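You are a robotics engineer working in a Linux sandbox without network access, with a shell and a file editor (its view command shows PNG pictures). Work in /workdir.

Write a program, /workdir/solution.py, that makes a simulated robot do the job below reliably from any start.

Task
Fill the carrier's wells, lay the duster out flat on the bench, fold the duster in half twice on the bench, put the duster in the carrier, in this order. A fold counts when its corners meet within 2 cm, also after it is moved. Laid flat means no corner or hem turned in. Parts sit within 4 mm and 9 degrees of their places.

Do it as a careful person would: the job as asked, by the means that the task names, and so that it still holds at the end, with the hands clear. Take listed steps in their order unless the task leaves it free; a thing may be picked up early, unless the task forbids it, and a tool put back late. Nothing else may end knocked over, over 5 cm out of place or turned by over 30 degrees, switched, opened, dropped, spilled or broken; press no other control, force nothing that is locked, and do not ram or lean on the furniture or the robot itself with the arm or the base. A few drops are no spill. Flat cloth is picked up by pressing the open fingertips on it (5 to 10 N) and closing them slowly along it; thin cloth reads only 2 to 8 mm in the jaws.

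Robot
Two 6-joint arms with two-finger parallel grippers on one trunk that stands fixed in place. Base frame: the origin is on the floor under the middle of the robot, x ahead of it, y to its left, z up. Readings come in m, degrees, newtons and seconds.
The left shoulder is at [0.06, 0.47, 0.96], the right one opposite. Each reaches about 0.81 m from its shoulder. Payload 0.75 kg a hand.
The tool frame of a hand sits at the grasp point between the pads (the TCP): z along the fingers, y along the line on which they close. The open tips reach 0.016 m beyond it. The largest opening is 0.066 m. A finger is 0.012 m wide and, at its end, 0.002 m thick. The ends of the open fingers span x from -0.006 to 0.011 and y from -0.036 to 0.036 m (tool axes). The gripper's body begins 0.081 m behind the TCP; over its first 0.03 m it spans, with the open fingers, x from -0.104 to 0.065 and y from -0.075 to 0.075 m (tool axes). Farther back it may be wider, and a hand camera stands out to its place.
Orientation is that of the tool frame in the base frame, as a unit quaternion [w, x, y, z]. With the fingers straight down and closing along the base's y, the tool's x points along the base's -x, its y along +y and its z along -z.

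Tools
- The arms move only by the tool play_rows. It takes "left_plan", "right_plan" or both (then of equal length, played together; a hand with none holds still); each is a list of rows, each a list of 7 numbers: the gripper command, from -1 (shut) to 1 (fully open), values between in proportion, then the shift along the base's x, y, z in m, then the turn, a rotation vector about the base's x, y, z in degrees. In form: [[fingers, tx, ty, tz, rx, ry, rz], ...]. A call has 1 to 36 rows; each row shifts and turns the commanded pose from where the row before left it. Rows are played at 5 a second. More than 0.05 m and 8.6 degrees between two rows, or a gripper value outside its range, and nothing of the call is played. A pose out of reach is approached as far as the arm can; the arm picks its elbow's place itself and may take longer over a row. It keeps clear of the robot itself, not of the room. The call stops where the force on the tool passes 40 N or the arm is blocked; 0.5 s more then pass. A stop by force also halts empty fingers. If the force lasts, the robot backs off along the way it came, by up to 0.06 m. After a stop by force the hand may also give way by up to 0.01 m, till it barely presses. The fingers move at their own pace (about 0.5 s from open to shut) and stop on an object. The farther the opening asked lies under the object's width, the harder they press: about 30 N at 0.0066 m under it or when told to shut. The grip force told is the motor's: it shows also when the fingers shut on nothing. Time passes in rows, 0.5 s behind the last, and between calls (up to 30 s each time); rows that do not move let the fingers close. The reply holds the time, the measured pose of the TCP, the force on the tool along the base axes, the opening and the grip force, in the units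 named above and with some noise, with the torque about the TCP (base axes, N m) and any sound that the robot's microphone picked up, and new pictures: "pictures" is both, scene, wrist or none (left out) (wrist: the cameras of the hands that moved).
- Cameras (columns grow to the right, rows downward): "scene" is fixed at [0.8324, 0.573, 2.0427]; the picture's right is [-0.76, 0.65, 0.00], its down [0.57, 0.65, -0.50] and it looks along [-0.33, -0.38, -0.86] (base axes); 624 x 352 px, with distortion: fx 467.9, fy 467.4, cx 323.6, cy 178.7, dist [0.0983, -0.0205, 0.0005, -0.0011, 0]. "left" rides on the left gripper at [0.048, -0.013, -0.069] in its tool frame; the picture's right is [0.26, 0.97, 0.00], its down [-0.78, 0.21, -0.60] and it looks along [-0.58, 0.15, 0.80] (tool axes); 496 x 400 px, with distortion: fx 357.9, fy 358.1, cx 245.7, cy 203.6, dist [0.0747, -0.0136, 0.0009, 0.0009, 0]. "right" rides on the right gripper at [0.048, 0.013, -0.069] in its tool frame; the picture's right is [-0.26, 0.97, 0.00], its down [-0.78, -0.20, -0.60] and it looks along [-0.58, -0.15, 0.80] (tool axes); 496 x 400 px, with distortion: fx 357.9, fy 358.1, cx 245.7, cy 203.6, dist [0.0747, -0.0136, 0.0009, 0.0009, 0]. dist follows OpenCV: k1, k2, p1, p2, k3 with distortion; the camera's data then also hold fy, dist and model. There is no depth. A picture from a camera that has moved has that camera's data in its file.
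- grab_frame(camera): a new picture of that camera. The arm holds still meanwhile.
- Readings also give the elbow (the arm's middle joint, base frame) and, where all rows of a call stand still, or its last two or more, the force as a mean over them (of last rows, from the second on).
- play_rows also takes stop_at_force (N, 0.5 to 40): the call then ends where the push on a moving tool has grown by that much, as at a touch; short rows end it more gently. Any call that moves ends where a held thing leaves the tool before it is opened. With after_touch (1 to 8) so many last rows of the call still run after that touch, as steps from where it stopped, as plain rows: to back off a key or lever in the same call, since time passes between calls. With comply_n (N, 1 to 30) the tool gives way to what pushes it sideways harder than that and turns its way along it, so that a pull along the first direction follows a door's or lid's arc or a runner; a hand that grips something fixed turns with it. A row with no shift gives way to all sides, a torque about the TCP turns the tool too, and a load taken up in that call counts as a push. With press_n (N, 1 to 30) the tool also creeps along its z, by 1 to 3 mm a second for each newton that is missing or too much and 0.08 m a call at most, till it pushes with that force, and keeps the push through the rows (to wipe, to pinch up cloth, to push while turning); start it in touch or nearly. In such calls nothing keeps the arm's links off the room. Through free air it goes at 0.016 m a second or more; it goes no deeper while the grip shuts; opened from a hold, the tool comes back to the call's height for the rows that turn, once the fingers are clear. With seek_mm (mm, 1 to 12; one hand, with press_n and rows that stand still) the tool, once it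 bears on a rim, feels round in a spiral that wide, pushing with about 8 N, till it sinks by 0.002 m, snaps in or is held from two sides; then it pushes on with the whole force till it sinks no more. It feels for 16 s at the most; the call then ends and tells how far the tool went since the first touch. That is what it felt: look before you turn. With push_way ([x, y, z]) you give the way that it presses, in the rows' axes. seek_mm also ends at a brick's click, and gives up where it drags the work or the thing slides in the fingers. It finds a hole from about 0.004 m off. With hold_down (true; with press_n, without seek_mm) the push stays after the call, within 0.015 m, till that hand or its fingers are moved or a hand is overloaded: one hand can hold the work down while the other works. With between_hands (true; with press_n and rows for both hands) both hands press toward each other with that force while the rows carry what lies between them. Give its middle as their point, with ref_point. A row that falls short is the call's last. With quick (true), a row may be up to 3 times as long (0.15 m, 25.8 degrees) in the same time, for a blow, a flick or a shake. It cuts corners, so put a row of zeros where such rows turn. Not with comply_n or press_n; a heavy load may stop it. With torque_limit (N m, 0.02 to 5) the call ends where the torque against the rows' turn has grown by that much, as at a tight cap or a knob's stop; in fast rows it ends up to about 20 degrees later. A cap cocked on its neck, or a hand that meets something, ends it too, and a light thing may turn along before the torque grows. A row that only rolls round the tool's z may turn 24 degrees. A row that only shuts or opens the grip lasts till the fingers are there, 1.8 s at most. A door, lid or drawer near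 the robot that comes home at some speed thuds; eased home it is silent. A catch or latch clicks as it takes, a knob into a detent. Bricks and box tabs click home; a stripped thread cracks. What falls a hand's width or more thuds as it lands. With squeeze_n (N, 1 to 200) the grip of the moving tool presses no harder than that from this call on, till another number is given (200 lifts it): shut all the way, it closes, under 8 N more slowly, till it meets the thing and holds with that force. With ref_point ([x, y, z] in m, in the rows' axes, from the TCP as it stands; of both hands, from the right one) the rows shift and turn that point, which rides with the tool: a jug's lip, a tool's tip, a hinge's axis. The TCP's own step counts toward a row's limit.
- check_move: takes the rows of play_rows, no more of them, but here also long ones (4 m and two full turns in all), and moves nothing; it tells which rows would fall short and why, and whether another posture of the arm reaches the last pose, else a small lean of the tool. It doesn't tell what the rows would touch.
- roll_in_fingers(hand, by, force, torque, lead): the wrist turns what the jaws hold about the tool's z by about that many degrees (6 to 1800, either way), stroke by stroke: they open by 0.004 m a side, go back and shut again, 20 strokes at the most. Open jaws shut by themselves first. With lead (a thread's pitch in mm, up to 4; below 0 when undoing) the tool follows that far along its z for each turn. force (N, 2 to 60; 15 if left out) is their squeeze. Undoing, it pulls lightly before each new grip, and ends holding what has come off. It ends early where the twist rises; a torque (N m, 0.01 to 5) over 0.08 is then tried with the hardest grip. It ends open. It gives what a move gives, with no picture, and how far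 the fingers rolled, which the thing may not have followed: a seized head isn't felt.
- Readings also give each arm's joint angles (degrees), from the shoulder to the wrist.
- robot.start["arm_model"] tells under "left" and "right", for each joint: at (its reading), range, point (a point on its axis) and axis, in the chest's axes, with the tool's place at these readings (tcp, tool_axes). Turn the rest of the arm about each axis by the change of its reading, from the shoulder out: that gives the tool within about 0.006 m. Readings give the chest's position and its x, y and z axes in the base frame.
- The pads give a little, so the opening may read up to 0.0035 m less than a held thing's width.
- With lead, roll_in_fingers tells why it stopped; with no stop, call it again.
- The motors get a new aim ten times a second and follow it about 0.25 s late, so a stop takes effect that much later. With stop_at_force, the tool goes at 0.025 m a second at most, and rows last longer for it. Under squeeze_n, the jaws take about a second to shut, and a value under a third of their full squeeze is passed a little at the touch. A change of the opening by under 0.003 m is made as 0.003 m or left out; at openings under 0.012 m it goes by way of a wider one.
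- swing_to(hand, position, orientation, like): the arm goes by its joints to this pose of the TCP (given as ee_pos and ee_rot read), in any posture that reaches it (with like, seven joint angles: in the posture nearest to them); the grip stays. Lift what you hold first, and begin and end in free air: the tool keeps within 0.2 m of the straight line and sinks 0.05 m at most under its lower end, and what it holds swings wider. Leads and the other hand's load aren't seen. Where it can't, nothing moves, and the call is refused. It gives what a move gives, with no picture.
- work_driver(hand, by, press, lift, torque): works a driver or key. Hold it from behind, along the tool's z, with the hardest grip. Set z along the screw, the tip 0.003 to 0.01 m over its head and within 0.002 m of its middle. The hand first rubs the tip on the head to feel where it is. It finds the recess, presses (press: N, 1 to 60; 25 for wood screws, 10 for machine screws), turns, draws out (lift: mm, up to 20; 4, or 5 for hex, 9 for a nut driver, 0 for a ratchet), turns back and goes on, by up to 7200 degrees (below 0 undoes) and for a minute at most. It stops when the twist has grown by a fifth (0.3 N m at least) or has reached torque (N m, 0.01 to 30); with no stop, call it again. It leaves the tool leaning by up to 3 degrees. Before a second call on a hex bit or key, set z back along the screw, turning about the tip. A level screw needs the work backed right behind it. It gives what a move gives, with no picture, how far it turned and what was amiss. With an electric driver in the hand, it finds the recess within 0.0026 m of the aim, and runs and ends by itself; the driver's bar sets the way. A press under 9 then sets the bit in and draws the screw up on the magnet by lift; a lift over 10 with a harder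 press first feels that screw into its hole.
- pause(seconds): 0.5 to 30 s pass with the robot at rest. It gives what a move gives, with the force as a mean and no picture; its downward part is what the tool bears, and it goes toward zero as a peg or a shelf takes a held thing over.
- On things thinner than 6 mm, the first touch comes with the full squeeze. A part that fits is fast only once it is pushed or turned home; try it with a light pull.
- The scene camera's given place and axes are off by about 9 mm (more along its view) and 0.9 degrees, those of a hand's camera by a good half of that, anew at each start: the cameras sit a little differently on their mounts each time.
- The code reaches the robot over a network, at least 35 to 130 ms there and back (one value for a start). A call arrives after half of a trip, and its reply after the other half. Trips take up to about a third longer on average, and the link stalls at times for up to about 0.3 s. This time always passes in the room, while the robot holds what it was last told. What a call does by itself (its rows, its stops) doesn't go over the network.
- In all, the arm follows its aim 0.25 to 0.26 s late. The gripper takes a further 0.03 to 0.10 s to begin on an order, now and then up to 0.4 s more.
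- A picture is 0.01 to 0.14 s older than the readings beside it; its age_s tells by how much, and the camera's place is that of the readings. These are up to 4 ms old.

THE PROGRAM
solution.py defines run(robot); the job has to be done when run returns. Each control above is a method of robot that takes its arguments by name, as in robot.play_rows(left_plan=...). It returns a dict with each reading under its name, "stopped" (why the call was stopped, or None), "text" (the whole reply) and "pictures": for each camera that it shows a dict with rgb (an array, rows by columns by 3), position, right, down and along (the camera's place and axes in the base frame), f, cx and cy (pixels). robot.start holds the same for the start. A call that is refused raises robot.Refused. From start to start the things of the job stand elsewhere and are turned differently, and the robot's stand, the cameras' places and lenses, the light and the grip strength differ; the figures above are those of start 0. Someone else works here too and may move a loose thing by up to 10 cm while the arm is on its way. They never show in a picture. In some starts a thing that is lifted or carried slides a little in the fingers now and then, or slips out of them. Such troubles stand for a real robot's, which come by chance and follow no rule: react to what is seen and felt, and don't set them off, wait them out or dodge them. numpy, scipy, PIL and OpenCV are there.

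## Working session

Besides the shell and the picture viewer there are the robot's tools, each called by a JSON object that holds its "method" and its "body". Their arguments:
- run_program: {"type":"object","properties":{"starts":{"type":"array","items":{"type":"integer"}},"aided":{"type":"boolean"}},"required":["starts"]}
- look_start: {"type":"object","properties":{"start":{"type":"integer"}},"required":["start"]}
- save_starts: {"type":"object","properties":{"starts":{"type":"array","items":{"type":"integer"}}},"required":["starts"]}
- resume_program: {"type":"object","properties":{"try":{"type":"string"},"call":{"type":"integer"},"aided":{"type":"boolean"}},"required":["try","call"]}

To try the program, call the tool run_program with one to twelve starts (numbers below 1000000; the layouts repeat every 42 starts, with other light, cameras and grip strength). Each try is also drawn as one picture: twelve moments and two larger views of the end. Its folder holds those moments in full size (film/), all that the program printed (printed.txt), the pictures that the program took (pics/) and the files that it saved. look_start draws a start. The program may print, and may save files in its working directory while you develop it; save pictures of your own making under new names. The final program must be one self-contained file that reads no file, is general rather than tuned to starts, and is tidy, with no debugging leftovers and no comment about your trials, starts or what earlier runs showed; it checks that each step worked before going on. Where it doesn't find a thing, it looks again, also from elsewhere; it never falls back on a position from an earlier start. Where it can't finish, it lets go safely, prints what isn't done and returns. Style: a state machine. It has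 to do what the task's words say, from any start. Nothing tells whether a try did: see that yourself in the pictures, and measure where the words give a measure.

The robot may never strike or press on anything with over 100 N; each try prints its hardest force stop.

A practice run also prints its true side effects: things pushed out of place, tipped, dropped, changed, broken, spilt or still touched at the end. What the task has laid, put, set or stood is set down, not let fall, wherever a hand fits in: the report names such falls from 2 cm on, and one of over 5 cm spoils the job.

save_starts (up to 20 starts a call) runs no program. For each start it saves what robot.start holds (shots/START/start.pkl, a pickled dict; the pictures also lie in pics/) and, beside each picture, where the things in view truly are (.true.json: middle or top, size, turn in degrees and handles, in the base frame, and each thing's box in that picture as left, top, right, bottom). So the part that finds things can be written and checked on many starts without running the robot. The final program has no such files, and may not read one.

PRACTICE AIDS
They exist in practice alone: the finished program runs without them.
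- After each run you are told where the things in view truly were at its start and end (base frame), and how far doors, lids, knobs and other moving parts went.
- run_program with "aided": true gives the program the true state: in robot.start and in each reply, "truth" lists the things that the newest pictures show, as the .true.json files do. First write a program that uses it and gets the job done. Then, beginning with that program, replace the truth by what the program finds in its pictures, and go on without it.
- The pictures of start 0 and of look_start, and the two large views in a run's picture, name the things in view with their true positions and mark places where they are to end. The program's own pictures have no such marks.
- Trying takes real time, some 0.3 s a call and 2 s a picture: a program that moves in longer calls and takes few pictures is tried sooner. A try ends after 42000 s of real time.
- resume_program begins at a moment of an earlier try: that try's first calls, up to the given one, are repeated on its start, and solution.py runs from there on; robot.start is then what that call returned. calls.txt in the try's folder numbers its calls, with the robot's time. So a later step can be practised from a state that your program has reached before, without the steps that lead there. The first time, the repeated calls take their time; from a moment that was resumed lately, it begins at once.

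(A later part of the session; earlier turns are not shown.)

```bash
cd /workdir/dev; sed -n 1,420p e_cloth.py
```

```text
from c_parts import *


# ---------------------------------------------------------------- seeing the duster

SIDE = 0.335        # of the square duster
STEP = 0.008        # the least change of shade in a millimetre that marks a hem


def yellowness(view):
    """Above zero where the picture shows the duster's colour."""
    red, green, blue = np.moveaxis(blur(view.rgb, 0.7), -1, 0)
    hue = np.minimum(green - 0.62 * red, 1.08 * red - green) / (green + 12)
    strength = (green - blue) / (green + 20)
    pale = view.clear & (strength < 0.27) & (hue > 0) & (green > 90)
    bench = np.percentile(strength[pale], 70) if pale.sum() > 500 else 0.17
    return np.minimum(strength - bench - 0.13, 2 * hue)


def straight(points):
    """The line on the bench (a x + b y + c = 0) that fits these points."""
    dx, dy, x, y = cv2.fitLine(np.float32(points[:, :2] * 1000), cv2.DIST_HUBER, 3, 1e-2, 1e-3).ravel()
    return np.array([-dy, dx, (dy * x - dx * y) / 1000])


def crossing(first, second):
    x, y, w = np.cross(first, second)
    return np.array([x / (w or 1e-9), y / (w or 1e-9), BENCH])


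Tip = collections.namedtuple("Tip", "point inward angle index")


class Outline:
    """The duster from straight above, pieced together from views."""

    def __init__(self, middle, half, step=0.002, height=BENCH + 0.003):
        self.grid, self.height = Grid(middle[:2] - half, middle[:2] + half, step), height
        self.colour = np.full(self.grid.shape, -0.2, np.float32)
        self.shade, self.creases = np.zeros((2, *self.grid.shape), np.float32)
        self.known = np.zeros(self.grid.shape, bool)
        self.mask = self.known.copy()
        self.field = np.full(self.grid.shape, -1.0)
        self.rim = np.zeros((0, 3))

    def add(self, view):
        colour, seen = self.grid.unwarp(view, yellowness(view), self.height)
        shade = self.grid.unwarp(view, np.log(blur(view.rgb[..., 0], 1.5) + 10), self.height)[0]
        fresh = seen & ~self.known
        self.colour[fresh], self.shade[fresh], self.known = colour[fresh], shade[fresh], self.known | seen
        self.creases[fresh] = np.hypot(*np.gradient(shade, self.grid.step))[fresh]
        patches, count = ndimage.label(ndimage.binary_opening(self.colour > 0))
        if count:
            disc = cv2.getStructuringElement(cv2.MORPH_ELLIPSE, (int(0.018 / self.grid.step) | 1,) * 2)
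            largest = np.uint8(patches == np.bincount(patches.ravel())[1:].argmax() + 1)
            self.mask = ndimage.binary_fill_holes(cv2.morphologyEx(largest, cv2.MORPH_CLOSE, disc))
            self.field = ndimage.distance_transform_edt(self.mask) - ndimage.distance_transform_edt(~self.mask)
            contour = max(cv2.findContours(np.uint8(self.mask), cv2.RETR_EXTERNAL, cv2.CHAIN_APPROX_NONE)[0], key=len)
            self.rim = np.c_[self.grid.place(contour[:, 0, ::-1]), np.full(len(contour), BENCH)]
        return self

    @property
    def area(self):
        return self.mask.sum() * self.grid.step ** 2

    @property
    def middle(self):
        return at_height(self.grid.place(np.argwhere(self.mask).mean(0)), BENCH)

    @property
    def rumpled(self):
        """The area that is sharply creased, away from the hems."""
        return ((self.creases > 25) & (self.field * self.grid.step > 0.022)).sum() * self.grid.step ** 2

    def read(self, raster, points):
        return sample(raster, self.grid.cells(np.atleast_2d(points))[..., ::-1])

    def depth(self, points):
        """How far inside the outline these points lie."""
        return self.read(self.field, points) * self.grid.step

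    def unseen(self):
        """The middle of the longest stretch where the duster runs out of the views, or None."""
        edges, count = ndimage.label(self.mask & ndimage.binary_dilation(~self.known, iterations=2), np.ones((3, 3)))
        if not count:
            return None
        cells = np.argwhere(edges == np.bincount(edges.ravel())[1:].argmax() + 1)
        return at_height(self.grid.place(cells.mean(0)), BENCH)

    def tips(self, reach=0.03):
        """The corners of the outline."""
        if len(self.rim) * self.grid.step < 4 * reach:
            return []
        along = np.r_[0, np.cumsum(length(np.diff(self.rim, axis=0, append=self.rim[:1])))]

        def at(distances):
            return np.stack([np.interp(distances, along[:-1], c, period=along[-1]) for c in self.rim.T], -1)
        back, ahead = unit(at(along[:-1] - reach) - self.rim), unit(at(along[:-1] + reach) - self.rim)
        angles = np.degrees(np.arccos(np.clip((back * ahead).sum(1), -1, 1)))
        inward = unit(back + ahead)
        window = int(1.5 * reach / self.grid.step) | 1
        hidden = self.read(np.float32(ndimage.binary_dilation(~self.known, iterations=2, border_value=1)), self.rim)
        hidden = ndimage.maximum_filter1d(hidden, window, mode="wrap") > 0
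        angles[hidden | (self.depth(self.rim + inward * reach / 3) < 0)] = 180
        angles += np.linspace(0, 1e-3, len(angles))     # breaks ties
        sharpest = ndimage.minimum_filter1d(angles, window, mode="wrap")
        return [Tip(self.rim[i], inward[i], angles[i], i) for i in np.flatnonzero((angles == sharpest) & (angles < 135))]

    def sharpened(self, tip):
        """The tip where its two flanks meet, if they are straight enough for that."""
        for first, last in ((0.014, 0.07), (0.007, 0.04)):
            offsets = np.arange(first / self.grid.step, last / self.grid.step).astype(int)
            flanks = [self.rim[(tip.index + side * offsets) % len(self.rim)] for side in (1, -1)]
            lines = [straight(flank) for flank in flanks]
            point, bent = crossing(*lines), max((flank[:, :2] @ line[:2]).std() for flank, line in zip(flanks, lines))
            if length(point - tip.point) < 0.85 * first and bent < 0.0012:
                back, ahead = (unit(flank.mean(0) - point) for flank in flanks)
                return Tip(point, unit(back + ahead), np.degrees(np.arccos(back @ ahead)), tip.index)
        return tip

    def roughness(self, tip):
        """How creased the cloth looks behind a tip."""
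        points = np.array([tip.point + distance * way(bearing(tip.inward) + angle)
                           for distance in np.arange(0.012, 0.06, 0.003) for angle in range(-40, 41, 5)])
        points = points[self.depth(points) > 0.007]
        return self.read(self.creases, points).mean() if len(points) else np.inf

    def bulge(self, first, second):
        """How far the outline between two tips strays from the straight line."""
        rim = np.roll(self.rim, -first.index, 0) - first.point
        offsets, split = abs(rim @ np.cross(UP, unit(second.point - first.point))), second.index - first.index
        return min(offsets[:split].max(), offsets[split:].max())

    def near_tips(self):
        """The tips nearest the robot: on the right, on the left."""
        return [min(self.tips(), key=lambda tip: tip.point @ way(side)) for side in (45, -45)]

    def near_hem_free(self):
        """Whether a whole hem lies nearest the robot, with the rest of the duster opened out behind it."""
        if self.area < 0.4 * SIDE ** 2 or len(self.tips()) < 2:
            return False
        right, left = self.near_tips()
        across = left.point - right.point
        behind = ((self.rim - right.point) @ np.cross(unit(across), UP)).max()
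        print('   NEARHEM', right.angle.round(), left.angle.round(), length(across).round(3), behind.round(3), self.bulge(right, left))  # DEV
        return abs(length(across) - SIDE + 0.01) < 0.02 and max(right.angle, left.angle) < 112 and behind > 0.62 * SIDE \
            and self.bulge(right, left) < 0.025

    def offset(self, point, inward, half=0.008):
        """How far inward of a point the duster begins, along a short stretch of its edge; NaN if that is not seen."""
        offsets, found = np.arange(-0.05, 0.05, 0.0005), []
        for aside in np.arange(-half, half, 0.002):
            line = point + aside * np.cross(UP, inward) + offsets[:, None] * inward
            entry = (self.depth(line) > 0).argmax()
            if entry >= 6 and self.read(np.float32(self.known), line[entry - 6]) > 0.99:
                found.append(offsets[entry])
        return np.median(found) if len(found) > 2 else np.nan

    def top_hem(self, point, inward, half=0.012):
        """How far inward of a point the innermost hem runs. It shows as a sharp step in the shade."""
        offsets = np.arange(-0.015, 0.05, 0.001)
        fan = point + np.arange(-half, half, 0.001)[:, None, None] * np.cross(UP, inward) + offsets[:, None] * inward
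        entries = (self.depth(fan) > 0).argmax(1)[:, None]
        shade = np.take_along_axis(self.read(self.shade, fan), np.clip(np.arange(len(offsets)), entries + 3, len(offsets) - 1), 1)
        sharp, smooth = (abs(ndimage.gaussian_filter(shade, (3, width), (0, 1))) for width in (0.7, 3))
        return np.median(np.where(sharp - smooth > STEP, offsets - 0.001, offsets[entries]).max(1))

    def spread(self, corner, first, second, buried):
        """How far apart the corners of the layers lie, where sides of these directions meet. buried: those seen before."""
        diagonal = unit(first + second)
        most = 0.02 + max(self.top_hem(corner, diagonal, 0.005) - 0.012, 0)      # hems cross the diagonal; wrinkles seldom do
        top = corner + sum(min(self.top_hem(corner + 0.033 * side, inward), most) * inward for side, inward in ((first, second), (second, first)))
        blunt = self.top_hem(top, diagonal, 0.005) - 0.0025
        top = top + diagonal * (blunt if 0.002 < blunt < 0.016 else 0)      # its tip may be tucked under
        rim = np.vstack([top, self.rim[length(self.rim - corner) < 0.05]])
        points = rim[[0, (rim @ (first + 0.4 * second)).argmin(), (rim @ (second + 0.4 * first)).argmin()]]
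        points = np.vstack([points, *(point for point in buried if length(point - corner) < 0.06)])
        print('   POINTS', *(points[:, :2] * 1e3).round().astype(int))  # DEV
        return length(points[:, None] - points).max()

    def corners(self):
        """Where the four sides, taken as straight, meet: near right, far right, far left, near left."""
        corners = np.c_[cv2.boxPoints(cv2.minAreaRect(np.float32(self.rim[:, :2]))), np.full(4, BENCH)]
        corners = corners[np.argsort([bearing(corner - corners.mean(0)) for corner in corners])]
        corners = np.roll(corners, -np.argmax(unit(np.roll(corners, -1, 0) - corners)[:, 0]), 0)
        lines = []
        for first, second in zip(corners, np.roll(corners, -1, 0)):
            inward = np.cross(UP, unit(second - first))
            fan = np.linspace(first, second, 30)[4:-4, None] + np.arange(-0.005, 0.1, 0.0005)[:, None] * inward
            lines.append(straight(fan[np.arange(len(fan)), (self.depth(fan) > 0).argmax(1)]))
        return np.array([crossing(lines[i - 1], lines[i]) for i in range(4)])

    def folds(self, allowance=0.0):
        """0, 1 or 2 where this is the outline of the duster flat, or neatly folded so often; else None."""
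        if self.area < SIDE ** 2 / 5:
            return None
        corners = self.corners()
        sides = length(corners - np.roll(corners, -1, 0))
        strays = self.depth(np.linspace(corners, np.roll(corners, -1, 0), 40)[2:-2])
        print('   SHAPE area %.4f sides' % self.area, (sides * 1e3).round(), 'corners', (self.depth(corners) * 1e3).round(), 'strays', (strays.min(0) * 1e3).round(), (strays.max(0) * 1e3).round(), 'at', corners[0, :2])  # DEV
        if self.depth(corners).min() < -0.012 - allowance or abs(strays).max() > 0.011 + allowance:
            return None
        for folds, shares, most in ((0, (1, 1), 0.012), (1, (0.5, 1), 0.009), (2, (0.5, 0.5), 0.009)):
            excess = sides - SIDE * np.tile(shares, 2)
            if excess.min() > -0.014 - allowance / 2 and excess.max() < most + allowance / 2:
                return None if folds == 2 and self.rumpled > 4e-4 else folds
        return None


def overhead(arm, point, distance, yaw=0.0):
    """A pose that shows a point from as steeply above as the arm can reach."""
    toward, best = arm.toward(point), None
    for spot, lean in itertools.product((-0.15, -0.3), range(-25, 45, 5)):
        tool = arm.aiming(hand(toward + yaw, lean, toward), point, distance, (0.0, spot))
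        steepness = unit(apply(tool, arm.mount[:3, 3]) - point)[2] + 0.1 * spot
        if (best is None or steepness > best[0]) and tool[2, 3] > BENCH + 0.09 and arm.stretch(tool) < 0.95 \
                and arm.reaches(tool):
            best = steepness, tool
    return viewpoint(arm, point, distance) if best is None else best[1]


def onlooker(rig, point):
    """The arm that is to look at a point. The other one gets out of its way."""
    arm = rig.left if point[1] > -0.08 else rig.right
    park(rig, rig.other(arm))
    return arm


def survey(rig, expected):
    """Look until the whole outline of the duster has been seen. Returns None if it is not there."""
    arm, outline, aim = onlooker(rig, expected), Outline(expected, 0.55), expected
    for sway in (0, 0, 0, 15, -15, 0):
        rig.move({arm: [clear_of_bench(arm), overhead(arm, aim, 0.46, sway)]}, speed=0.3, grips={arm: 1})
        outline.add(rig.look(arm))
        if outline.area < 0.002:
            return None
        edge = outline.unseen()
        if edge is None:
            break
        aim = edge + 0.04 * unit(edge - outline.middle)
    return outline


def close_look(rig, arm, point):
    """The outline round a point, from just above it."""
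    rig.move({arm: [clear_of_bench(arm), overhead(arm, point, 0.24)]}, speed=0.25, grips={arm: 1})
    return Outline(point, 0.09, 0.001).add(rig.look(arm))


def corner_spread(rig, corners, index, buried):
    """From close by: how far apart the layers lie at one corner of the folded duster."""
    corner, arm = corners[index], onlooker(rig, corners.mean(0))
    first, second = unit(corners[[index - 1, index - 3]] - corner)
    outline = close_look(rig, arm, corner + 0.02 * (first + second))
    spread = outline.spread(corner, first, second, buried)
    draw(rig, outline, 'spread', [corner, *buried]); print('   SPREAD %d %.0f' % (index, 1e3 * spread))  # DEV
    return spread


def find_duster(rig, carrier, expected):
    """The duster's outline: looked for where it is expected, then from the scene camera, then along the bench."""
    outline = None if expected is None else survey(rig, expected)
    if outline is None:
        park(rig, *rig.arms)
        rough = Outline(carrier[:3, 3], 0.9, 0.004).add(rig.look_scene())
        spots = [rough.middle] if rough.area > 0.005 else []
        for spot in spots + list(apply(carrier, [(0.05, 0.4, 0), (0.05, 0.1, 0), (0.3, 0.4, 0), (0.05, 0.65, 0)])):
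            outline = outline or survey(rig, spot)
    if outline is None:
        raise Setback("the duster is not found")
    return outline


# ---------------------------------------------------------------- taking hold of the duster

DOWN = [0, 0, -1]
GAPE = 0.036        # the opening for letting go
LIP = 0.008         # between a hem and the fingertip that stands on the bench beside it
MARGIN = 0.008      # between a corner's hold and the hem that it carries
END_HOLD = 0.068    # between the hold on the once folded duster's end and its hems
SCOOP = 0.028       # how far a finger goes under the folded duster's crease
NEAREST = 0.252     # the least x at which a hand on the bench keeps clear of the robot's stand
HELD = 0.0008       # least opening of fingers that hold cloth
DOUBLED = 0.00205   # the same for two layers

# A way to pinch: the opening, how closely the hand follows the inner finger, and its tilt onto the outer finger.
Pinch = collections.namedtuple("Pinch", "opening follow tilt", defaults=(0.0, 0.0))
ONE_PLY, TWO_PLY = Pinch(0.034, 0.7, 3.2), Pinch(0.057, 1.0, 2.5)

# Where a hold was taken, the bearings (from the hand's yaw) of the hem that it carries and of the way out of the
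# cloth, and how much of that hem's length it takes up.
Hold = collections.namedtuple("Hold", "tool hem outward inset", defaults=(0.0, 90.0, 0.034))


def edge_hold(tool, inward):
    return Hold(tool, outward=bearing(-inward) - bearing(tool[:3, 1]) + 90)


def yaw_of(arm):
    """The hand's yaw, were it stood upright."""
    axis = np.cross(arm.tool[:3, 2], -UP)
    return bearing(turn(unit(axis) * np.arccos(-arm.tool[2, 2])) @ arm.tool[:3, 1]) - 90


def easiest(arm, tools, suits=lambda tool: True, easy=0.93):
    """The first pose well within reach, else the least stretched one within reach at all, else None."""
    for tool in sorted(tools, key=lambda tool: max(arm.stretch(tool), easy)):
        if arm.stretch(tool) < 0.965 and suits(tool) and arm.reaches(tool):
            return tool
    return None


def has_room(tool, opening, solids):
    """Whether a hand with its fingertips near the bench keeps clear of the robot's stand and of the solids."""
    points = apply(tool, hand_points(opening))
    points[:, 2] = np.maximum(points[:, 2], BENCH + 0.005)
    return min(tool[0, 3], backed(tool, 0.12)[0, 3]) > NEAREST and clearance(points, solids) > 0.003


def aloft(arm, point, rotation, easy=0.93):
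    """A pose with the fingertips at a point, leaning out of a rotation as far as the reach needs, or None."""
    most = 43 + 400 * np.clip(point[2] - BENCH - 0.02, 0, 0.1)
    tools = [holding(tilted(rotation, way(arm.toward(point)), lean), point) for lean in (*np.arange(0, most, 2.5), -10, -20, -30)]
    return easiest(arm, tools, lambda tool: tool[2, 2] < -np.cos(np.radians(most)), easy)


def tilted(rotation, toward, degrees):
    """The rotation with the fingertips pointing that much farther along a level direction."""
    return turn(np.cross(toward, UP) * np.radians(degrees)) @ rotation


def raised(arm, height):
    tool = aloft(arm, arm.tip + UP * height, arm.tool[:3, :3])
    return backed(arm.tool, height) if tool is None else tool


def clear_of_bench(arm, height=0.12):
    if arm.tip[2] > BENCH + height:
        return arm.tool
    tool = aloft(arm, at_height(arm.tip, BENCH + height), hand(yaw_of(arm)))
    return backed(arm.tool, height) if tool is None else tool


def hand_solid(tool, margin):
    """The gripper's body as an obstacle for the other hand."""
    return tool @ pose(position=(-0.02, 0, -0.25)), np.array([0.085, 0.075, 0.11]), margin


def over_hem(arm, point, inward, solids, style, freedom=20):
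    """A pose with one fingertip on the cloth and the other on the bench beside the hem, or None."""
    toward, tools = arm.toward(point), []
    for change, lean in itertools.product(sorted(range(-freedom, freedom + 1, 10), key=abs), (*range(0, 46, 5), -15)):
        closing = way(bearing(inward) + change)
        rotation = tilted(hand(toward + wrap(bearing(closing) + 90 - toward, 180), lean), closing, style.tilt)
        tools.append(holding(rotation, point + (style.opening / 2 - LIP) * closing))
    return easiest(arm, tools, lambda tool: has_room(tool, style.opening, solids)
                   and arm.reaches(pinching(tool, inward, style, 0.01)))


def pinching(tool, inward, style, width):
    """The pose of a hand that began its pinch at this one, when its fingers have come to that width."""
    closing = np.sign(tool[:3, 1] @ inward) * unit(at_height(tool[:3, 1], 0))
    return shifted(tool, style.follow * (style.opening - width) / 2 * closing)


def scooping(point, inward, tilt, width):
    """The pose of a hand that tilts onto its outer finger, with that finger's tip at a point."""
    return holding(hand(bearing(inward) - 90, tilt, bearing(inward)), point, TIP - (0, width / 2, 0))


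def sawing(arm, point, inward, solids):
    """Poses that work a fingertip under the crease at a point, or None. It saws along the crease so as to drag no cloth in."""
    sways = 0.012 * np.r_[0, np.tile([1, 0, -1, 0], 5)]
    points = point + np.outer(np.linspace(-0.02, SCOOP, len(sways)), inward) + np.outer(sways, np.cross(inward, UP))
    for change, first in itertools.product((0, -8, 8, -16), (36, 39, 42, 45, 33)):
        tools = [scooping(at, way(bearing(inward) + change), tilt, OPENING) for at, tilt in zip(points, np.linspace(first, first + 8, len(points)))]
        if has_room(tools[0], OPENING, solids) and arm.reaches(tools[0]) and easiest(arm, tools[-1:]) is not None:
            return tools
    return None


def over_corner(arm, tip, other, solids):
    """A pose for pinching a tip, its way into the cloth, and the way of the hem that runs toward another point.

    The fingers close along that hem if the arm can reach so, else across it."""
    side = np.sign(np.cross(tip.inward, other - tip.point)[2]) or 1.0
    along = way(bearing(tip.inward) + side * min(tip.angle, 100) / 2)
    across = side * np.cross(along, UP)
    tool = over_hem(arm, tip.point + MARGIN * across, along, solids, ONE_PLY)
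    if tool is not None:
        return tool, along, along
    return over_hem(arm, tip.point + 0.018 * along, across, solids, ONE_PLY, 30), across, along


def lane(carrier, *least):
    """A frame for the work between the carrier and the bench's left end; the duster's near right corner is to lie at its origin."""
    frame = holding(spin(min(bearing(carrier[:3, 0]), 0.0)), apply(carrier, (0.215, 0.228, 0)), np.array([SIDE, 0, 0]))
    least = np.minimum(least, (np.inf, apply(carrier, (-0.1, 0.345, 0))[1]))
    return shifted(frame, frame[:3, :2] @ np.maximum(least - frame[:2, 3], 0))


class ClothHands:
    """What the hands can do with the duster. Each step raises a Setback where it fails."""

    def __init__(self, rig):
        self.rig, self.left, self.right = rig, rig.left, rig.right
        self.holds = {}
        self.carrier, self.solids = None, []

    def press_on(self, arm, tool, opening, force):
        """Bring the fingertips down to a pose and press them on what lies there."""
        if tool is None:
            raise Setback("a place on the duster is out of reach")
        rig = self.rig
        rig.move({arm: [shifted(tool, UP * 0.08), shifted(tool, UP * 0.045)]}, grips={arm: order(opening)}, squeeze_n=200)
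        rig.move({arm: shifted(tool, UP * 0.025)}, speed=0.08)
        rig.move({arm: shifted(tool, UP * 0.009)}, speed=0.06)
        if length(gap(arm.tool, shifted(tool, UP * 0.009))[3:]) > 0.012:
            raise Setback("the hand did not get to the duster")
        rig.play({arm: [None] * 6}, press_n=force, push_way=DOWN)
```

```bash
cd /workdir/dev; sed -n 421,900p e_cloth.py
```

```text
    def slide(self, arm, tools, opening):
        """Press on the duster at the first pose and slide it, with all its layers, to the last."""
        if any(tool is None for tool in tools):
            raise Setback("a place is out of reach")
        self.press_on(arm, tools[0], opening, 3)
        if tools[1:]:
            lows = [apply(tool, hand_points(opening))[:, 2].min() for tool in (arm.tool, *tools[1:])]
            self.rig.move({arm: [shifted(tool, UP * (lows[0] - low)) for tool, low in zip(tools[1:], lows[1:])]},
                          speed=0.05, press_n=3, push_way=DOWN)
            note(self.rig, 'SLID', arm, tools[-1])  # DEV
        self.rig.move({arm: raised(arm, 0.05)}, speed=0.1)

    def pinch(self, arm, tool, inward, style, least=HELD + 0.0003):
        """Press the fingertips on the cloth, close them slowly along it and lift; without a good hold, smooth it out again."""
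        rig = self.rig
        self.press_on(arm, tool, style.opening, 7)
        widths = np.r_[np.arange(style.opening, 0.006, -0.005), 0, 0]
        tools = [pinching(tool, inward, style, max(width, 0.004)) for width in widths]
        rows = [np.r_[order(width), step[3:], 0, 0, 0].tolist() for width, step in zip(widths[1:], map(gap, tools, tools[1:]))]
        rig.take(rig.robot.play_rows(**{arm.side + "_plan": rows}, press_n=7, push_way=DOWN))
        arm.grip = -1.0
        if rig.reply["stopped"]:
            print('   GATHER', rig.reply["stopped"][60:200], arm.force, rig.other(arm).force)  # DEV
            rig.set_grip(arm, 0)
        rig.move({arm: shifted(arm.tool, UP * 0.025)}, speed=0.08)
        note(rig, 'PINCH', arm)  # DEV
        if arm.width >= least:
            return True
        rig.move({arm: shifted(tools[-1], 0.012 * UP)}, speed=0.08)
        self.stroke({arm: -inward})
        return False

    def carry(self, goals, speed=0.2):
        """Take the hands that hold the duster through their poses (with no speed, one a row), and see that it came along."""
        if any(tool is None for tools in goals.values() for tool in tools):
            raise Setback("a place is out of reach")
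        widths = {arm: arm.width for arm in goals}
        if speed is None:
            self.rig.play(goals, quick=True)
        else:
            self.rig.move(goals, speed)
        for arm, tools in goals.items():
            note(self.rig, 'carried', arm, tools[-1])  # DEV
            if arm.width < HELD <= widths[arm]:
                raise Setback("the duster slipped out of the fingers")
            if length(gap(arm.tool, tools[-1])[3:]) > 0.04:
                raise Setback("a hand that carries the duster was held up")

    def stroke(self, ways):
        """Open the fingers, stroke the hem outward with the inner ones and lift them off."""
        self.rig.play({arm: [None] * 3 for arm in ways}, dict.fromkeys(ways, order(GAPE)))
        strokes = {}
        for arm, outward in ways.items():
            rotation = tilted(hand(yaw_of(arm)), outward, 8)
            tools = (aloft(arm, arm.tip + out * outward - UP * 0.003, rotation, 0.95) for out in np.linspace(0.012, 0.044, 9))
            tools = list(itertools.takewhile(lambda tool: tool is not None and has_room(tool, GAPE, self.solids), tools))
            strokes[arm] = [tools[0], tools[-1]] if tools else [arm.tool] * 2
        self.rig.move(strokes, speed=0.08)
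        self.rig.move({arm: clear_of_bench(arm) for arm in ways})

    def release(self):
        self.stroke({arm: way(yaw_of(arm) + hold.outward) for arm, hold in self.holds.items()})
        self.holds.clear()

    def put_down(self):
        """Lay down what may still be held: where it was taken if that is near, else in the open."""
        holds = self.holds
        if any(arm.width >= HELD for arm in holds):
            for arm in [arm for arm in holds if arm.width < HELD and arm.tip[2] > BENCH + 0.15]:
                self.rig.set_grip(arm, GAPE)
                del holds[arm]
        park(self.rig, *(arm for arm in self.rig.arms if arm not in holds))
        if all(arm.tip[2] < BENCH + 0.15 for arm in holds):
            tools = {arm: hold.tool if length(gap(arm.tool, hold.tool)[3:]) < 0.12 else arm.tool for arm, hold in holds.items()}
            self.rig.move({arm: shifted(tool, UP * (0.012 - clearance(apply(tool, hand_points(GAPE)), self.solids)))
                           for arm, tool in tools.items()}, speed=0.1)
            self.release()
        elif len(holds) == 1:
            self.trail_out(*holds)
        else:
            self.lay_away(min(length(self.left.tip - self.right.tip), 0.3))

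    # -------- one hand on a crumpled duster

    def dragging(self, tip, goal, inward):
        """Poses for dragging a tip to a goal with the left hand's fingertips, or None."""
        arm, turned = self.left, wrap(bearing(inward) - bearing(tip.inward))
        points = np.linspace(tip.point + 0.018 * tip.inward, goal + 0.018 * inward, 5)
        yaws = arm.toward(points[2]) + np.linspace(-0.5, 0.5, 5) * np.clip(turned, -100, 100)
        tools = [aloft(arm, point, hand(yaw)) for point, yaw in zip(points, yaws)]
        return tools if all(tool is not None and has_room(tool, 0, self.solids) for tool in tools) else None

    def overhang(self, points):
        """How far points of the duster lie too near the bench's edge, or the robot, to be pinched."""
        return np.maximum(-0.146 - apply(inverse(self.carrier), points)[..., 0], NEAREST - 0.005 - points[..., 0])

    def standing_on(self, outline, near):
        """A hand, and a pose for it with both fingertips on the duster, as close to a point as may be."""
        spots = outline.grid.points(BENCH)[::5, ::5][outline.mask[::5, ::5]]
        spots = spots[self.overhang(spots) < -0.018]
        depths = outline.depth(spots) if len(spots) else np.zeros(0)
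        spots = spots[depths > min(0.022, 0.8 * depths.max(initial=0))]
        for arm, spot in itertools.product(self.rig.arms, spots[np.argsort(length(spots - near))]):
            tool = aloft(arm, spot, hand(arm.toward(spot)))
            if tool is not None and has_room(tool, OPENING, self.solids):
                park(self.rig, self.rig.other(arm))
                return arm, tool
        raise Setback("the duster is out of reach")

    def draw_in(self, outline):
        """Slide the part of the duster that lies nearest the robot farther onto the bench."""
        arm, tool = self.standing_on(outline, outline.rim[self.overhang(outline.rim).argmax()])
        ends = [aloft(arm, apply(tool, TIP) + 0.055 * way(toward), tool[:3, :3]) for toward in (0, 30, 60)]
        self.slide(arm, [tool, next((end for end in ends if end is not None and has_room(end, GAPE, self.solids)), None)], GAPE)

    def take_top(self, arm, tool, styles):
        """Pinch the top layer, with both fingertips on it, in the first of these ways that holds."""
        closing = unit(at_height(tool[:3, 1], 0))
        if not any(self.pinch(arm, tool, closing, style) for style in styles):
            raise Setback("the fingers got no hold of the duster")
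        self.holds[arm] = Hold(arm.tool)

    def peeling(self, outline, start, end):
        """Poses that carry the top layer between two points (ahead, left) counted from the near left corner, or None."""
        corners = outline.corners()
        ahead = unit(corners[2] - corners[3])
        start, end = corners[3] + np.array([start, end]) @ [ahead, np.cross(UP, ahead)]
        tools = [aloft(self.left, start + share * (end - start) + UP * height, hand(bearing(ahead)))
                 for share, height in ((0, 0), (0.15, 0.075), (0.5, 0.105), (0.85, 0.07), (1, 0.025))]
        clear = outline.depth(start) > 0.02 and apply(inverse(self.carrier), end)[1] > 0.22
        return tools if clear and all(tool is not None and has_room(tool, GAPE, self.solids) for tool in tools) else None

    def peel(self, tools):
        park(self.rig, self.right)
        self.take_top(self.left, tools[0], map(Pinch, (0.037, 0.04, 0.043, 0.05)))
        self.holds[self.left] = Hold(tools[0], outward=-90)
        self.carry({self.left: tools[1:]}, speed=0.12)
        self.release()

    def fetch(self, outline):
        """Pinch the duster's top layer and lift it, so that it falls open, and trail it out. Returns where it was let go."""
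        arm, tool = self.standing_on(outline, outline.middle - way(np.random.uniform(-60, 60)))
        self.take_top(arm, tool, map(Pinch, (0.037, 0.05, OPENING)))
        self.carry({arm: [clear_of_bench(arm, 0.3)]})
        return self.trail_out(arm)

    def trail_out(self, arm):
        """Lay the duster that hangs from one hand down in a line, its lowest corner first. Returns where it was let go."""
        frame = lane(self.carrier, 0.275, -0.01)
        legs = (((0.06, 0.12, 0.5), (-0.05, 0.08, 0.5), (0.03, 0.1, 0.3), (0.22, 0.19, 0.1), (0.37, 0.26, 0.025))
                if arm is self.left else ((0.16, 0.12, 0.42), (0.14, 0.11, 0.2), (0.06, 0.04, 0.025)))
        self.carry({arm: [aloft(arm, point, hand(arm.toward(point))) for point in apply(frame, legs)]})
        self.release()
        return apply(frame, legs[-1])

    # -------- both hands on a hem

    def take_corner(self, arm, tip, other, solids):
        """Look at a tip closely and pinch it by the hem that runs toward another point."""
        for _ in range(3):
            outline = close_look(self.rig, arm, tip.point + 0.02 * tip.inward)
            near = [seen for seen in outline.tips() if length(seen.point - tip.point) < 0.05]
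            if not near:
                draw(self.rig, outline, 'lost')  # DEV
                raise Setback("the duster's corner is no longer where it was seen")
            tip = outline.sharpened(min(near, key=lambda seen: length(seen.point - tip.point) + seen.angle / 2000))
            tool, inward, along = over_corner(arm, tip, other, solids)
            draw(self.rig, outline, 'tip', [] if tool is None else apply(tool, [TIP + [0, s * GAPE / 2, 0] for s in (1, -1)]))  # DEV
            if self.pinch(arm, tool, inward, ONE_PLY):
                yaw = yaw_of(arm)
                self.holds[arm] = Hold(arm.tool, bearing(along) - yaw, bearing(-inward) - yaw, 0.024 + 0.004 * (inward @ along))
                return
        raise Setback("the fingers got no hold of the duster")

    def take_hem(self, first, second):
        """The right hand takes one tip, then the left hand the other."""
        park(self.rig, self.left)
        self.take_corner(self.right, first, second.point, self.solids)
        self.take_corner(self.left, second, first.point, self.solids + [hand_solid(self.right.tool, 0.02)])
        self.carry({arm: [raised(arm, 0.07)] for arm in self.holds})

    @property
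    def whole_hem(self):
        """The distance of hands that hold a whole hem between them."""
        return SIDE - sum(hold.inset for hold in self.holds.values())

    def hem_poses(self, frame, span, legs):
        """Poses of the hands that carry a hem along the frame. A leg is (x, height) or (x, height, lean, toward)."""
        goals, apart = {}, np.clip(400 * (0.26 - span), 0, 35)      # on a short hem the hands lean away from each other
        for arm, y, side in ((self.right, 0.0, 1), (self.left, span, -1)):
            ahead, goals[arm] = bearing(frame[:3, 0]), []
            for x, z, lean, toward in ((*leg, apart, 90)[:4] for leg in legs):
                rotation = hand(ahead + side * 90 - self.holds[arm].hem, lean, ahead + side * toward)
                goals[arm].append(aloft(arm, apply(frame, (x, y + self.holds[self.right].inset, z)), rotation))
        return goals

    def carry_hem(self, frame, span, legs, speed=0.2):
        self.carry(self.hem_poses(frame, span, legs), speed)

    def put_hem(self, frame, span):
        """Set the held hem down along the frame's y axis, drawn straight, so that its corners fall outward.

        A corner that stands up between the fingers is stroked flat; one that is doubled down springs out by itself."""
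        doubled = {arm: arm.width > DOUBLED for arm in self.holds}
        for x, height, stretch, speed in ((MARGIN + 0.02, 0.04, 0, 0.1), (MARGIN, 0.014, 0.012, 0.06)):
            self.carry({arm: self.hem_poses(shifted(frame, -stretch / 2 * frame[:3, 1]), span + stretch,
                                            [(x, height + 0.008, -20, 90) if doubled[arm] else (x, height, 25, 90)])[arm]
                        for arm in doubled}, speed)
        self.stroke({arm: way(yaw_of(arm) + hold.outward) * (not doubled[arm]) for arm, hold in self.holds.items()})
        self.holds.clear()

    def hang_up(self):
        """Lift the hem and draw the hands apart, to its length or until it is taut. Returns their distance."""
        left, right, pulls = self.left, self.right, []
        span = min(length(left.tip - right.tip) - 0.003, self.whole_hem)
        self.carry_hem(lane(self.carrier, 0.275, -0.01), span, [(0.07, 0.38)])
        away = unit(at_height(left.tip - right.tip, 0))
        while span < self.whole_hem - 0.01 and len(pulls) < 20:
            before = length(left.tip - right.tip)
            self.carry({left: [shifted(left.tool, away * 0.012)]}, speed=0.08)
            pulls.append((right.force - left.force) @ away / 2)
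            span = length(left.tip - right.tip)
            if span - before < 0.006 or pulls[-1] - pulls[0] > 2.5:
                return span - 0.008
        return self.whole_hem

    def draw_over_edge(self, frame, span):
        """Lower the hanging duster before the bench and draw it over the edge, till its lower hem lies at the frame's origin."""
        before = apply(inverse(frame) @ self.carrier, [(-0.185, 0.25, 0), (-0.185, 0.55, 0)])[:, 0].min()
        self.carry_hem(frame, span, [(before, 0.38)])
        self.rig.take(self.rig.robot.pause(seconds=1.0))
        hems(self.rig, 'hung')  # DEV
        self.carry_hem(frame, span, [(before, 0.27)])
        self.carry_hem(frame, span, [(-0.02, 0.26), (0.09, 0.22), (0.17, 0.175)], speed=0.15)
        self.carry_hem(frame, span, [(0.2, 0.16)], speed=0.06)
        hems(self.rig, 'drawn')  # DEV

    def lay_away(self, span):
        """Lay the hanging duster out from the bench's edge on, and let go as far away as the right hand reaches."""
        frame = lane(self.carrier, 0.28, -0.01)
        self.draw_over_edge(frame, span)
        ends = itertools.product(np.arange(0.32, 0.15, -0.01), np.arange(0.015, 0.05, 0.01))
        for reach, height in sorted(ends, key=lambda end: end[1] - 0.5 * end[0]):
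            last = self.hem_poses(frame, span, [(reach, height)])[self.right][0]
            if last is not None and has_room(last, GAPE, self.solids):
                break
        print('   LAY span %.3f release at %.3f %.3f' % (span, reach, height))  # DEV
        if reach < 0.285:       # too short to lay it flat: its near corners are to be taken next
            self.carry_hem(frame, span, [(0.235, 0.17)], speed=0.08)
        self.carry_hem(frame, span, [(reach - 0.02, 0.09), (reach, height)], speed=0.15)
        self.release()

    def swing_out(self, span):
        """Swing the hanging duster out, so that its far hem lands beyond the hands' reach, and draw it straight."""
        frame = lane(self.carrier, 0.275, -0.01)
        for reach in np.arange(0.31, 0.15, -0.01):
            if self.hem_poses(frame, span, [(reach + 0.005, 0.365)])[self.right][0] is not None:
                break
        print('   SWING span %.3f reach %.3f' % (span, reach))  # DEV
        legs = [(reach - short, height) for short, height in
                ((0.27, 0.365), (0.18, 0.365), (0.09, 0.365), (0, 0.365), (0, 0.345), (0.025, 0.245), (0.07, 0.16), (0.09, 0.14))]
        self.carry_hem(frame, span, legs[:1])
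        self.rig.take(self.rig.robot.pause(seconds=2.0))
        self.carry_hem(frame, span, legs[1:], speed=None)
        self.carry_hem(frame, span, [(0.09, 0.085)], speed=0.12)
        self.put_hem(frame, span)

    # -------- folding

    def lower_corner(self, arm, expected, inward):
        """The tip that lies on the bench, seen from the hand above it; None while it is hidden."""
        view = self.rig.look(arm)
        outline, fingers = Outline(expected, 0.14, 0.001).add(view), view.on_level(view.pixels(arm.tip), BENCH)[0]
        tips = [outline.sharpened(tip) for tip in outline.tips(0.018) if tip.inward @ inward > 0.7 and length(tip.point - fingers) > 0.022]
        draw(self.rig, outline, 'hem', [expected]); print('   CORNER', arm.side, [(((t.point - expected)[:2] * 1e3).round(), int(t.angle)) for t in tips])  # DEV
        return min(tips, key=lambda tip: tip.point @ inward, default=None)

    def lower_hem(self, frame):
        """Carry the held hem back till each hand has seen its lower corner. Returns those that were seen."""
        corners, aside = {}, 0.0
        self.carry_hem(frame, self.whole_hem, [(0.15, 0.125, 20, 145)], speed=0.1)
        for leg in ((0.11, 0.095), (0.08, 0.075), (0.05, 0.06), (0.02, 0.055)):
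            self.carry_hem(shifted(frame, aside * frame[:3, 1]), self.whole_hem, [(*leg, 45, 145)], speed=0.1)
            for arm, y, inward in ((self.right, 0, 45), (self.left, SIDE, -45)):
                tip = None if arm in corners else self.lower_corner(arm, apply(frame, (0.02, y + aside, 0)), frame[:3, :3] @ way(inward))
                if tip is not None:
                    corners[arm], aside = tip.point, np.clip(apply(inverse(frame), tip.point)[1] - y, -0.04, 0.01)
            if len(corners) == 2:
                break
        return corners

    def fold_square(self):
        """Lay the held duster's lower half anew, and bring the held hem back onto the corners that are seen lying there."""
        frame, drift = lane(self.carrier, 0.3, 0.03), np.zeros(3)       # the lower half may land beside the hands' way
        for _ in range(3):
            self.draw_over_edge(shifted(frame, -drift / 2), self.whole_hem)
            corners = self.lower_hem(shifted(frame, drift / 2))
            if self.left not in corners:
                continue
            left = corners[self.left]
            hem, aside = left - corners.get(self.right, left), apply(inverse(frame), left)[1] - SIDE
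            if abs(length(hem) - SIDE + 0.005) < 0.015 and unit(hem) @ frame[:3, 1] > 0.975 and aside < 0.035:
                found = holding(spin(bearing(hem) - 90.4), left - hem / 2, np.array([0.005, SIDE / 2 - 0.002, 0]))
                return self.put_hem(found, self.whole_hem)
            drift = frame[:3, 1] * np.clip(aside + drift @ frame[:3, 1] / 2, -0.05, 0.02)
        self.swing_out(self.whole_hem)
        raise Setback("the duster's lower half does not lie straight")

    def edge_point(self, arm, corner, along, inward, distance):
        """From close by: the point of the folded duster's edge that lies this far along it from a corner."""
        outline = close_look(self.rig, arm, corner + 0.04 * along + 0.015 * inward)
        point = corner + (distance + np.nan_to_num(outline.offset(corner + 0.03 * inward, along))) * along
        offset = outline.offset(point, inward)
        print('   EDGE %.4f %.4f' % ((point - corner) @ along - distance, offset))  # DEV
        if np.isnan(offset):
            raise Setback("the duster's edge is no longer where it was seen")
        return point + offset * inward

    def carry_edge(self, origin, along, legs, speed=0.1):
        """Take the strip's end along it. A leg is (distance, height, lean along the strip)."""
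        arm, hold = self.left, self.holds[self.left]
        level = hand(bearing(-along) - hold.outward, -np.degrees(np.arcsin(hold.tool[2, 0])))
        self.carry({arm: [aloft(arm, origin + distance * along + height * UP, tilted(level, along, lean))
                          for distance, height, lean in legs]}, speed)

    def take_edge(self, point, along, failures):
        """Pinch both layers at the strip's end, lift them and see that neither has stayed behind.

        An end that is doubled down in the fingers keeps the loose corners stiff, so that is tried for at first."""
        arm = self.left
        style = TWO_PLY._replace(opening=TWO_PLY.opening + 0.002 * (failures % 3), tilt=TWO_PLY.tilt - 0.4 * (failures % 3))
        tool = over_hem(arm, point, along, self.solids, style)
        if not self.pinch(arm, tool, along, style, 2 * DOUBLED if failures < 2 else DOUBLED):
            raise Setback("the fingers got no good hold of the duster")
        self.holds[arm] = edge_hold(tool, along)
        self.carry_edge(point, along, [(0.052, 0.052, 0)])
        view = self.rig.look(arm)
        pixels = view.pixels([point + inset * along + offset * np.cross(UP, along)
                              for inset in (0.01, 0.014, 0.018) for offset in np.arange(-0.06, 0.06, 0.003)])
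        cloth = sample(yellowness(view), pixels[view.sees(pixels)]) > 0
        print('   BEHIND', cloth.sum(), len(cloth))  # DEV
        if cloth.sum() > 0.7 * len(cloth) + 2:
            raise Setback("a layer of the duster stayed behind")

    def strip_at_hand(self, corners):
        """Whether the left hand can stand upright on the right end of the once folded duster."""
        along = unit(corners[3] - corners[0])
        tools = (over_hem(self.left, corners[0] + 0.07 * np.cross(along, UP) + off * along, along, self.solids, TWO_PLY, 0)
                 for off in (-0.005, 0.005))
        return all(tool is not None and abs(tool[2, 0]) < 0.2 for tool in tools) and corners[:, 0].min() > 0.25

    def shift_strip(self, corners):
        """Slide the once folded duster to where it is folded again."""
        frame, along = lane(self.carrier, 0.29, 0.03), unit(corners[3] - corners[0])
        middles = np.linspace(corners.mean(0), apply(frame, (SIDE / 4, SIDE / 2 + 0.025, 0)), 3)
        bearings = np.linspace(bearing(along), bearing(frame[:3, 1]), 3)
        lead = np.clip(2 * (middles[-1] - middles[0]) @ along, -0.05, 0.05)
        self.slide(self.left, [aloft(self.left, middle + lead * way(to), hand(to - 90)) for middle, to in zip(middles, bearings)], OPENING)

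    def watch_corner(self, corner, first, second):
        """How far off its place the right hand's camera sees a corner, where sides of these directions meet."""
        outline = Outline(corner, 0.12, 0.001).add(self.rig.look(self.right))
        draw(self.rig, outline, 'watch', [corner])  # DEV
        return outline.offset(corner + 0.035 * second, first, 0.012) * first + outline.offset(corner + 0.05 * first, second) * second

    def fold_strip(self, corners, failures):
        """With the left hand, bring the strip's right end onto its left end. Returns the corners that this covers.

        The hand leans back so that the loose corners fall forward. The right hand watches how far the pinch drags the lower half."""
        arm, along = self.left, unit(corners[3] - corners[0])
        ahead = np.cross(along, UP)
        right = self.edge_point(arm, corners[0], ahead, along, END_HOLD)
        left = self.edge_point(arm, corners[3], ahead, -along, END_HOLD - 0.005)
        lookout = self.right.aiming(hand(bearing(along), 30), corners[3], 0.62, (0.0, -0.2))
        self.rig.move({self.right: lookout}, speed=0.25, grips={self.right: 1})
        before = self.watch_corner(corners[3], -along, ahead)
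        self.take_edge(right, along, failures)
        self.carry_edge(right, along, [(0.065, 0.08, -15), (0.105, 0.103, -40)])
        dragged = np.nan_to_num(self.watch_corner(corners[3], -along, ahead) - before)
        print('   DRAGGED', (dragged[:2] * 1e3).round(), self.right.tip)  # DEV
        left = left + dragged
        goal = left + (0.004 * ahead - 0.003 * along) * (arm.width > 2 * DOUBLED)
        self.carry_edge(goal, along, [(-0.16, 0.105, -70), (-0.117, 0.092, -70), (-0.078, 0.07, -60)])
        self.carry_edge(goal, along, [(-0.048, 0.045, -50), (-0.034, 0.028, -43), (-0.028, 0.018, -40)], speed=0.05)
        self.stroke({arm: along})
        self.holds.clear()
        return [left - (END_HOLD - 0.007) * ahead - 0.001 * along, corners[2] + dragged]

    # -------- putting the folded duster away

    def shift_packet(self, arm, corners, goal):
        """Slide the folded duster, square to the carrier, till the middle of its crease lies at a goal."""
        inward, behind = np.cross(UP, unit(corners[1] - corners[0])), self.carrier[:3, 1]
        points = np.linspace(corners[:2].mean(0) + 0.035 * inward, goal + 0.035 * behind, 5)
        yaws = np.linspace(bearing(inward), bearing(behind), 5) - 180 * (arm is self.left)
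        self.slide(arm, [easiest(arm, [holding(hand(yaw, lean), point) for lean in range(0, 46, 3)],
                                 lambda tool: has_room(tool, OPENING, self.solids)) for point, yaw in zip(points, yaws)], OPENING)

    def loading_place(self):
        """Where the right hand can get under the crease beside the carrier, as near its middle line as may be."""
        behind = self.carrier[:3, 1]
        for nearer in np.arange(0, 0.05, 0.01):
            place = apply(self.carrier, (-nearer, 0.3, 0))
            place = place + behind * max(0.0, -0.03 - place[1])
            if self.right.stretch(scooping(place, behind, 40, OPENING)) < 0.89:
                break
        return place

    def crease_at_hand(self, corners):
        middle, inward = corners[:2].mean(0), np.cross(UP, unit(corners[1] - corners[0]))
        return abs(apply(inverse(self.carrier), middle)[0]) < 0.06 and inward @ self.carrier[:3, 1] > 0.98 and all(
            sawing(self.right, middle + off * inward, inward, self.solids) for off in (-0.006, 0.008))

    def take_crease(self, point, inward):
        """Work a finger of the right hand under the crease, and grip all layers by their faces."""
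        rig, arm, tools = self.rig, self.right, sawing(self.right, point, inward, self.solids) or [None]
        self.press_on(arm, tools[0], OPENING, 3)
        tools = [shifted(tool, UP * (arm.tool[2, 3] - tools[0][2, 3] + 0.002)) for tool in tools]
        rig.play({arm: tools[1:]})
        note(rig, 'PINCH under', arm, tools[-1])  # DEV
        if gap(arm.tool, tools[-1])[3:] @ inward > 0.008:
            rig.move({arm: shifted(tools[0], UP * 0.005)}, speed=0.06)
            raise Setback("the finger did not get under the duster")
        widths, eased = np.r_[np.linspace(OPENING, 0, 9)[1:], 0], np.minimum(np.arange(9) / 4, 1)
        rig.play({arm: [shifted(tools[-1], share * (0.005 * UP - 0.004 * inward) - tools[-1][:3, 1] * (OPENING - max(width, 0.004)) / 2)
                        for width, share in zip(widths, eased)]}, {arm: order(widths)})
        note(rig, 'PINCH', arm)  # DEV
        if arm.width < 3 * HELD:
            raise Setback("the fingers got no hold of the duster")

    def stow_packet(self, corners):
        """With the right hand, draw the folded duster by its crease low over the wall, and lay it in the compartment."""
        arm, along, behind = self.right, unit(corners[1] - corners[0]), self.carrier[:3, 1]
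        inward, goal = np.cross(UP, along), apply(self.carrier, COMPARTMENT)

        def poses(width, legs):
            return [scooping(goal + distance * behind + UP * height, behind, tilt, width) for distance, height, tilt in legs]
        park(self.rig, self.left)
        point = self.edge_point(arm, corners[0], along, inward, SIDE / 4)
        self.take_crease(point, inward)
        self.carry({arm: [shifted(arm.tool, UP * 0.045 - 0.025 * inward)]}, speed=0.07)
        self.carry({arm: poses(0.004, [(0.17, 0.055, 42), (0.11, 0.05, 40), (0.07, 0.03, 36), (0.03, 0.018, 25), (SCOOP - 0.078, 0.012, 5)])}, speed=0.07)
        self.rig.set_grip(arm, 0.03)
        self.rig.move({arm: poses(0.03, [(-0.085, 0.018, -5), (-0.095, 0.04, -12), (-0.09, 0.12, -15)])}, speed=0.08)
        stack(self.rig, 'stowed')  # DEV


class Opener:
    """Chooses, from each new outline, the next move that brings a crumpled or badly folded duster nearer to flat."""

    def __init__(self, hands):
        self.hands = hands
        self.begin()

    def begin(self, folded=False):
        self.marks = []     # places where a tip is less worth taking
        self.head = None        # where the hanging duster was let go: the tip farthest from there is a true corner
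        self.best, self.fruitless = 0.0, 9 if folded else 0
        self.swings = 0     # in a row

    def doubts(self, outline, tips):
        """How unlike a true corner each tip is."""
        points = np.array([tip.point for tip in tips]).reshape(-1, 3)
        doubts = np.array([abs(tip.angle - 88) / (15 if tip.angle > 88 else 22) + min(outline.roughness(tip), 40) / 12 for tip in tips])
        for point, weight in self.marks:
            doubts += weight * (length(points - point) < 0.055)
        if self.head is not None and tips:
            doubts += 10 * (length(outline.rim - self.head).max() - length(points - self.head)) - 1.5
        return doubts

    def choose(self, outline):
        """The cost of the tips most like the ends of one hem; these; and how to drag one of them into reach first."""
        hands = self.hands
        meeting = apply(hands.carrier, (0.02, 0.26, 0))     # a spot that both hands reach
        detour = 5 if outline.area > 0.7 * SIDE ** 2 else 1     # the cost of a drag, which spoils a duster that lies nearly open

        def taking(arm, tip, other, *more):
            return over_corner(arm, tip, other.point, hands.solids + list(more))[0]
```

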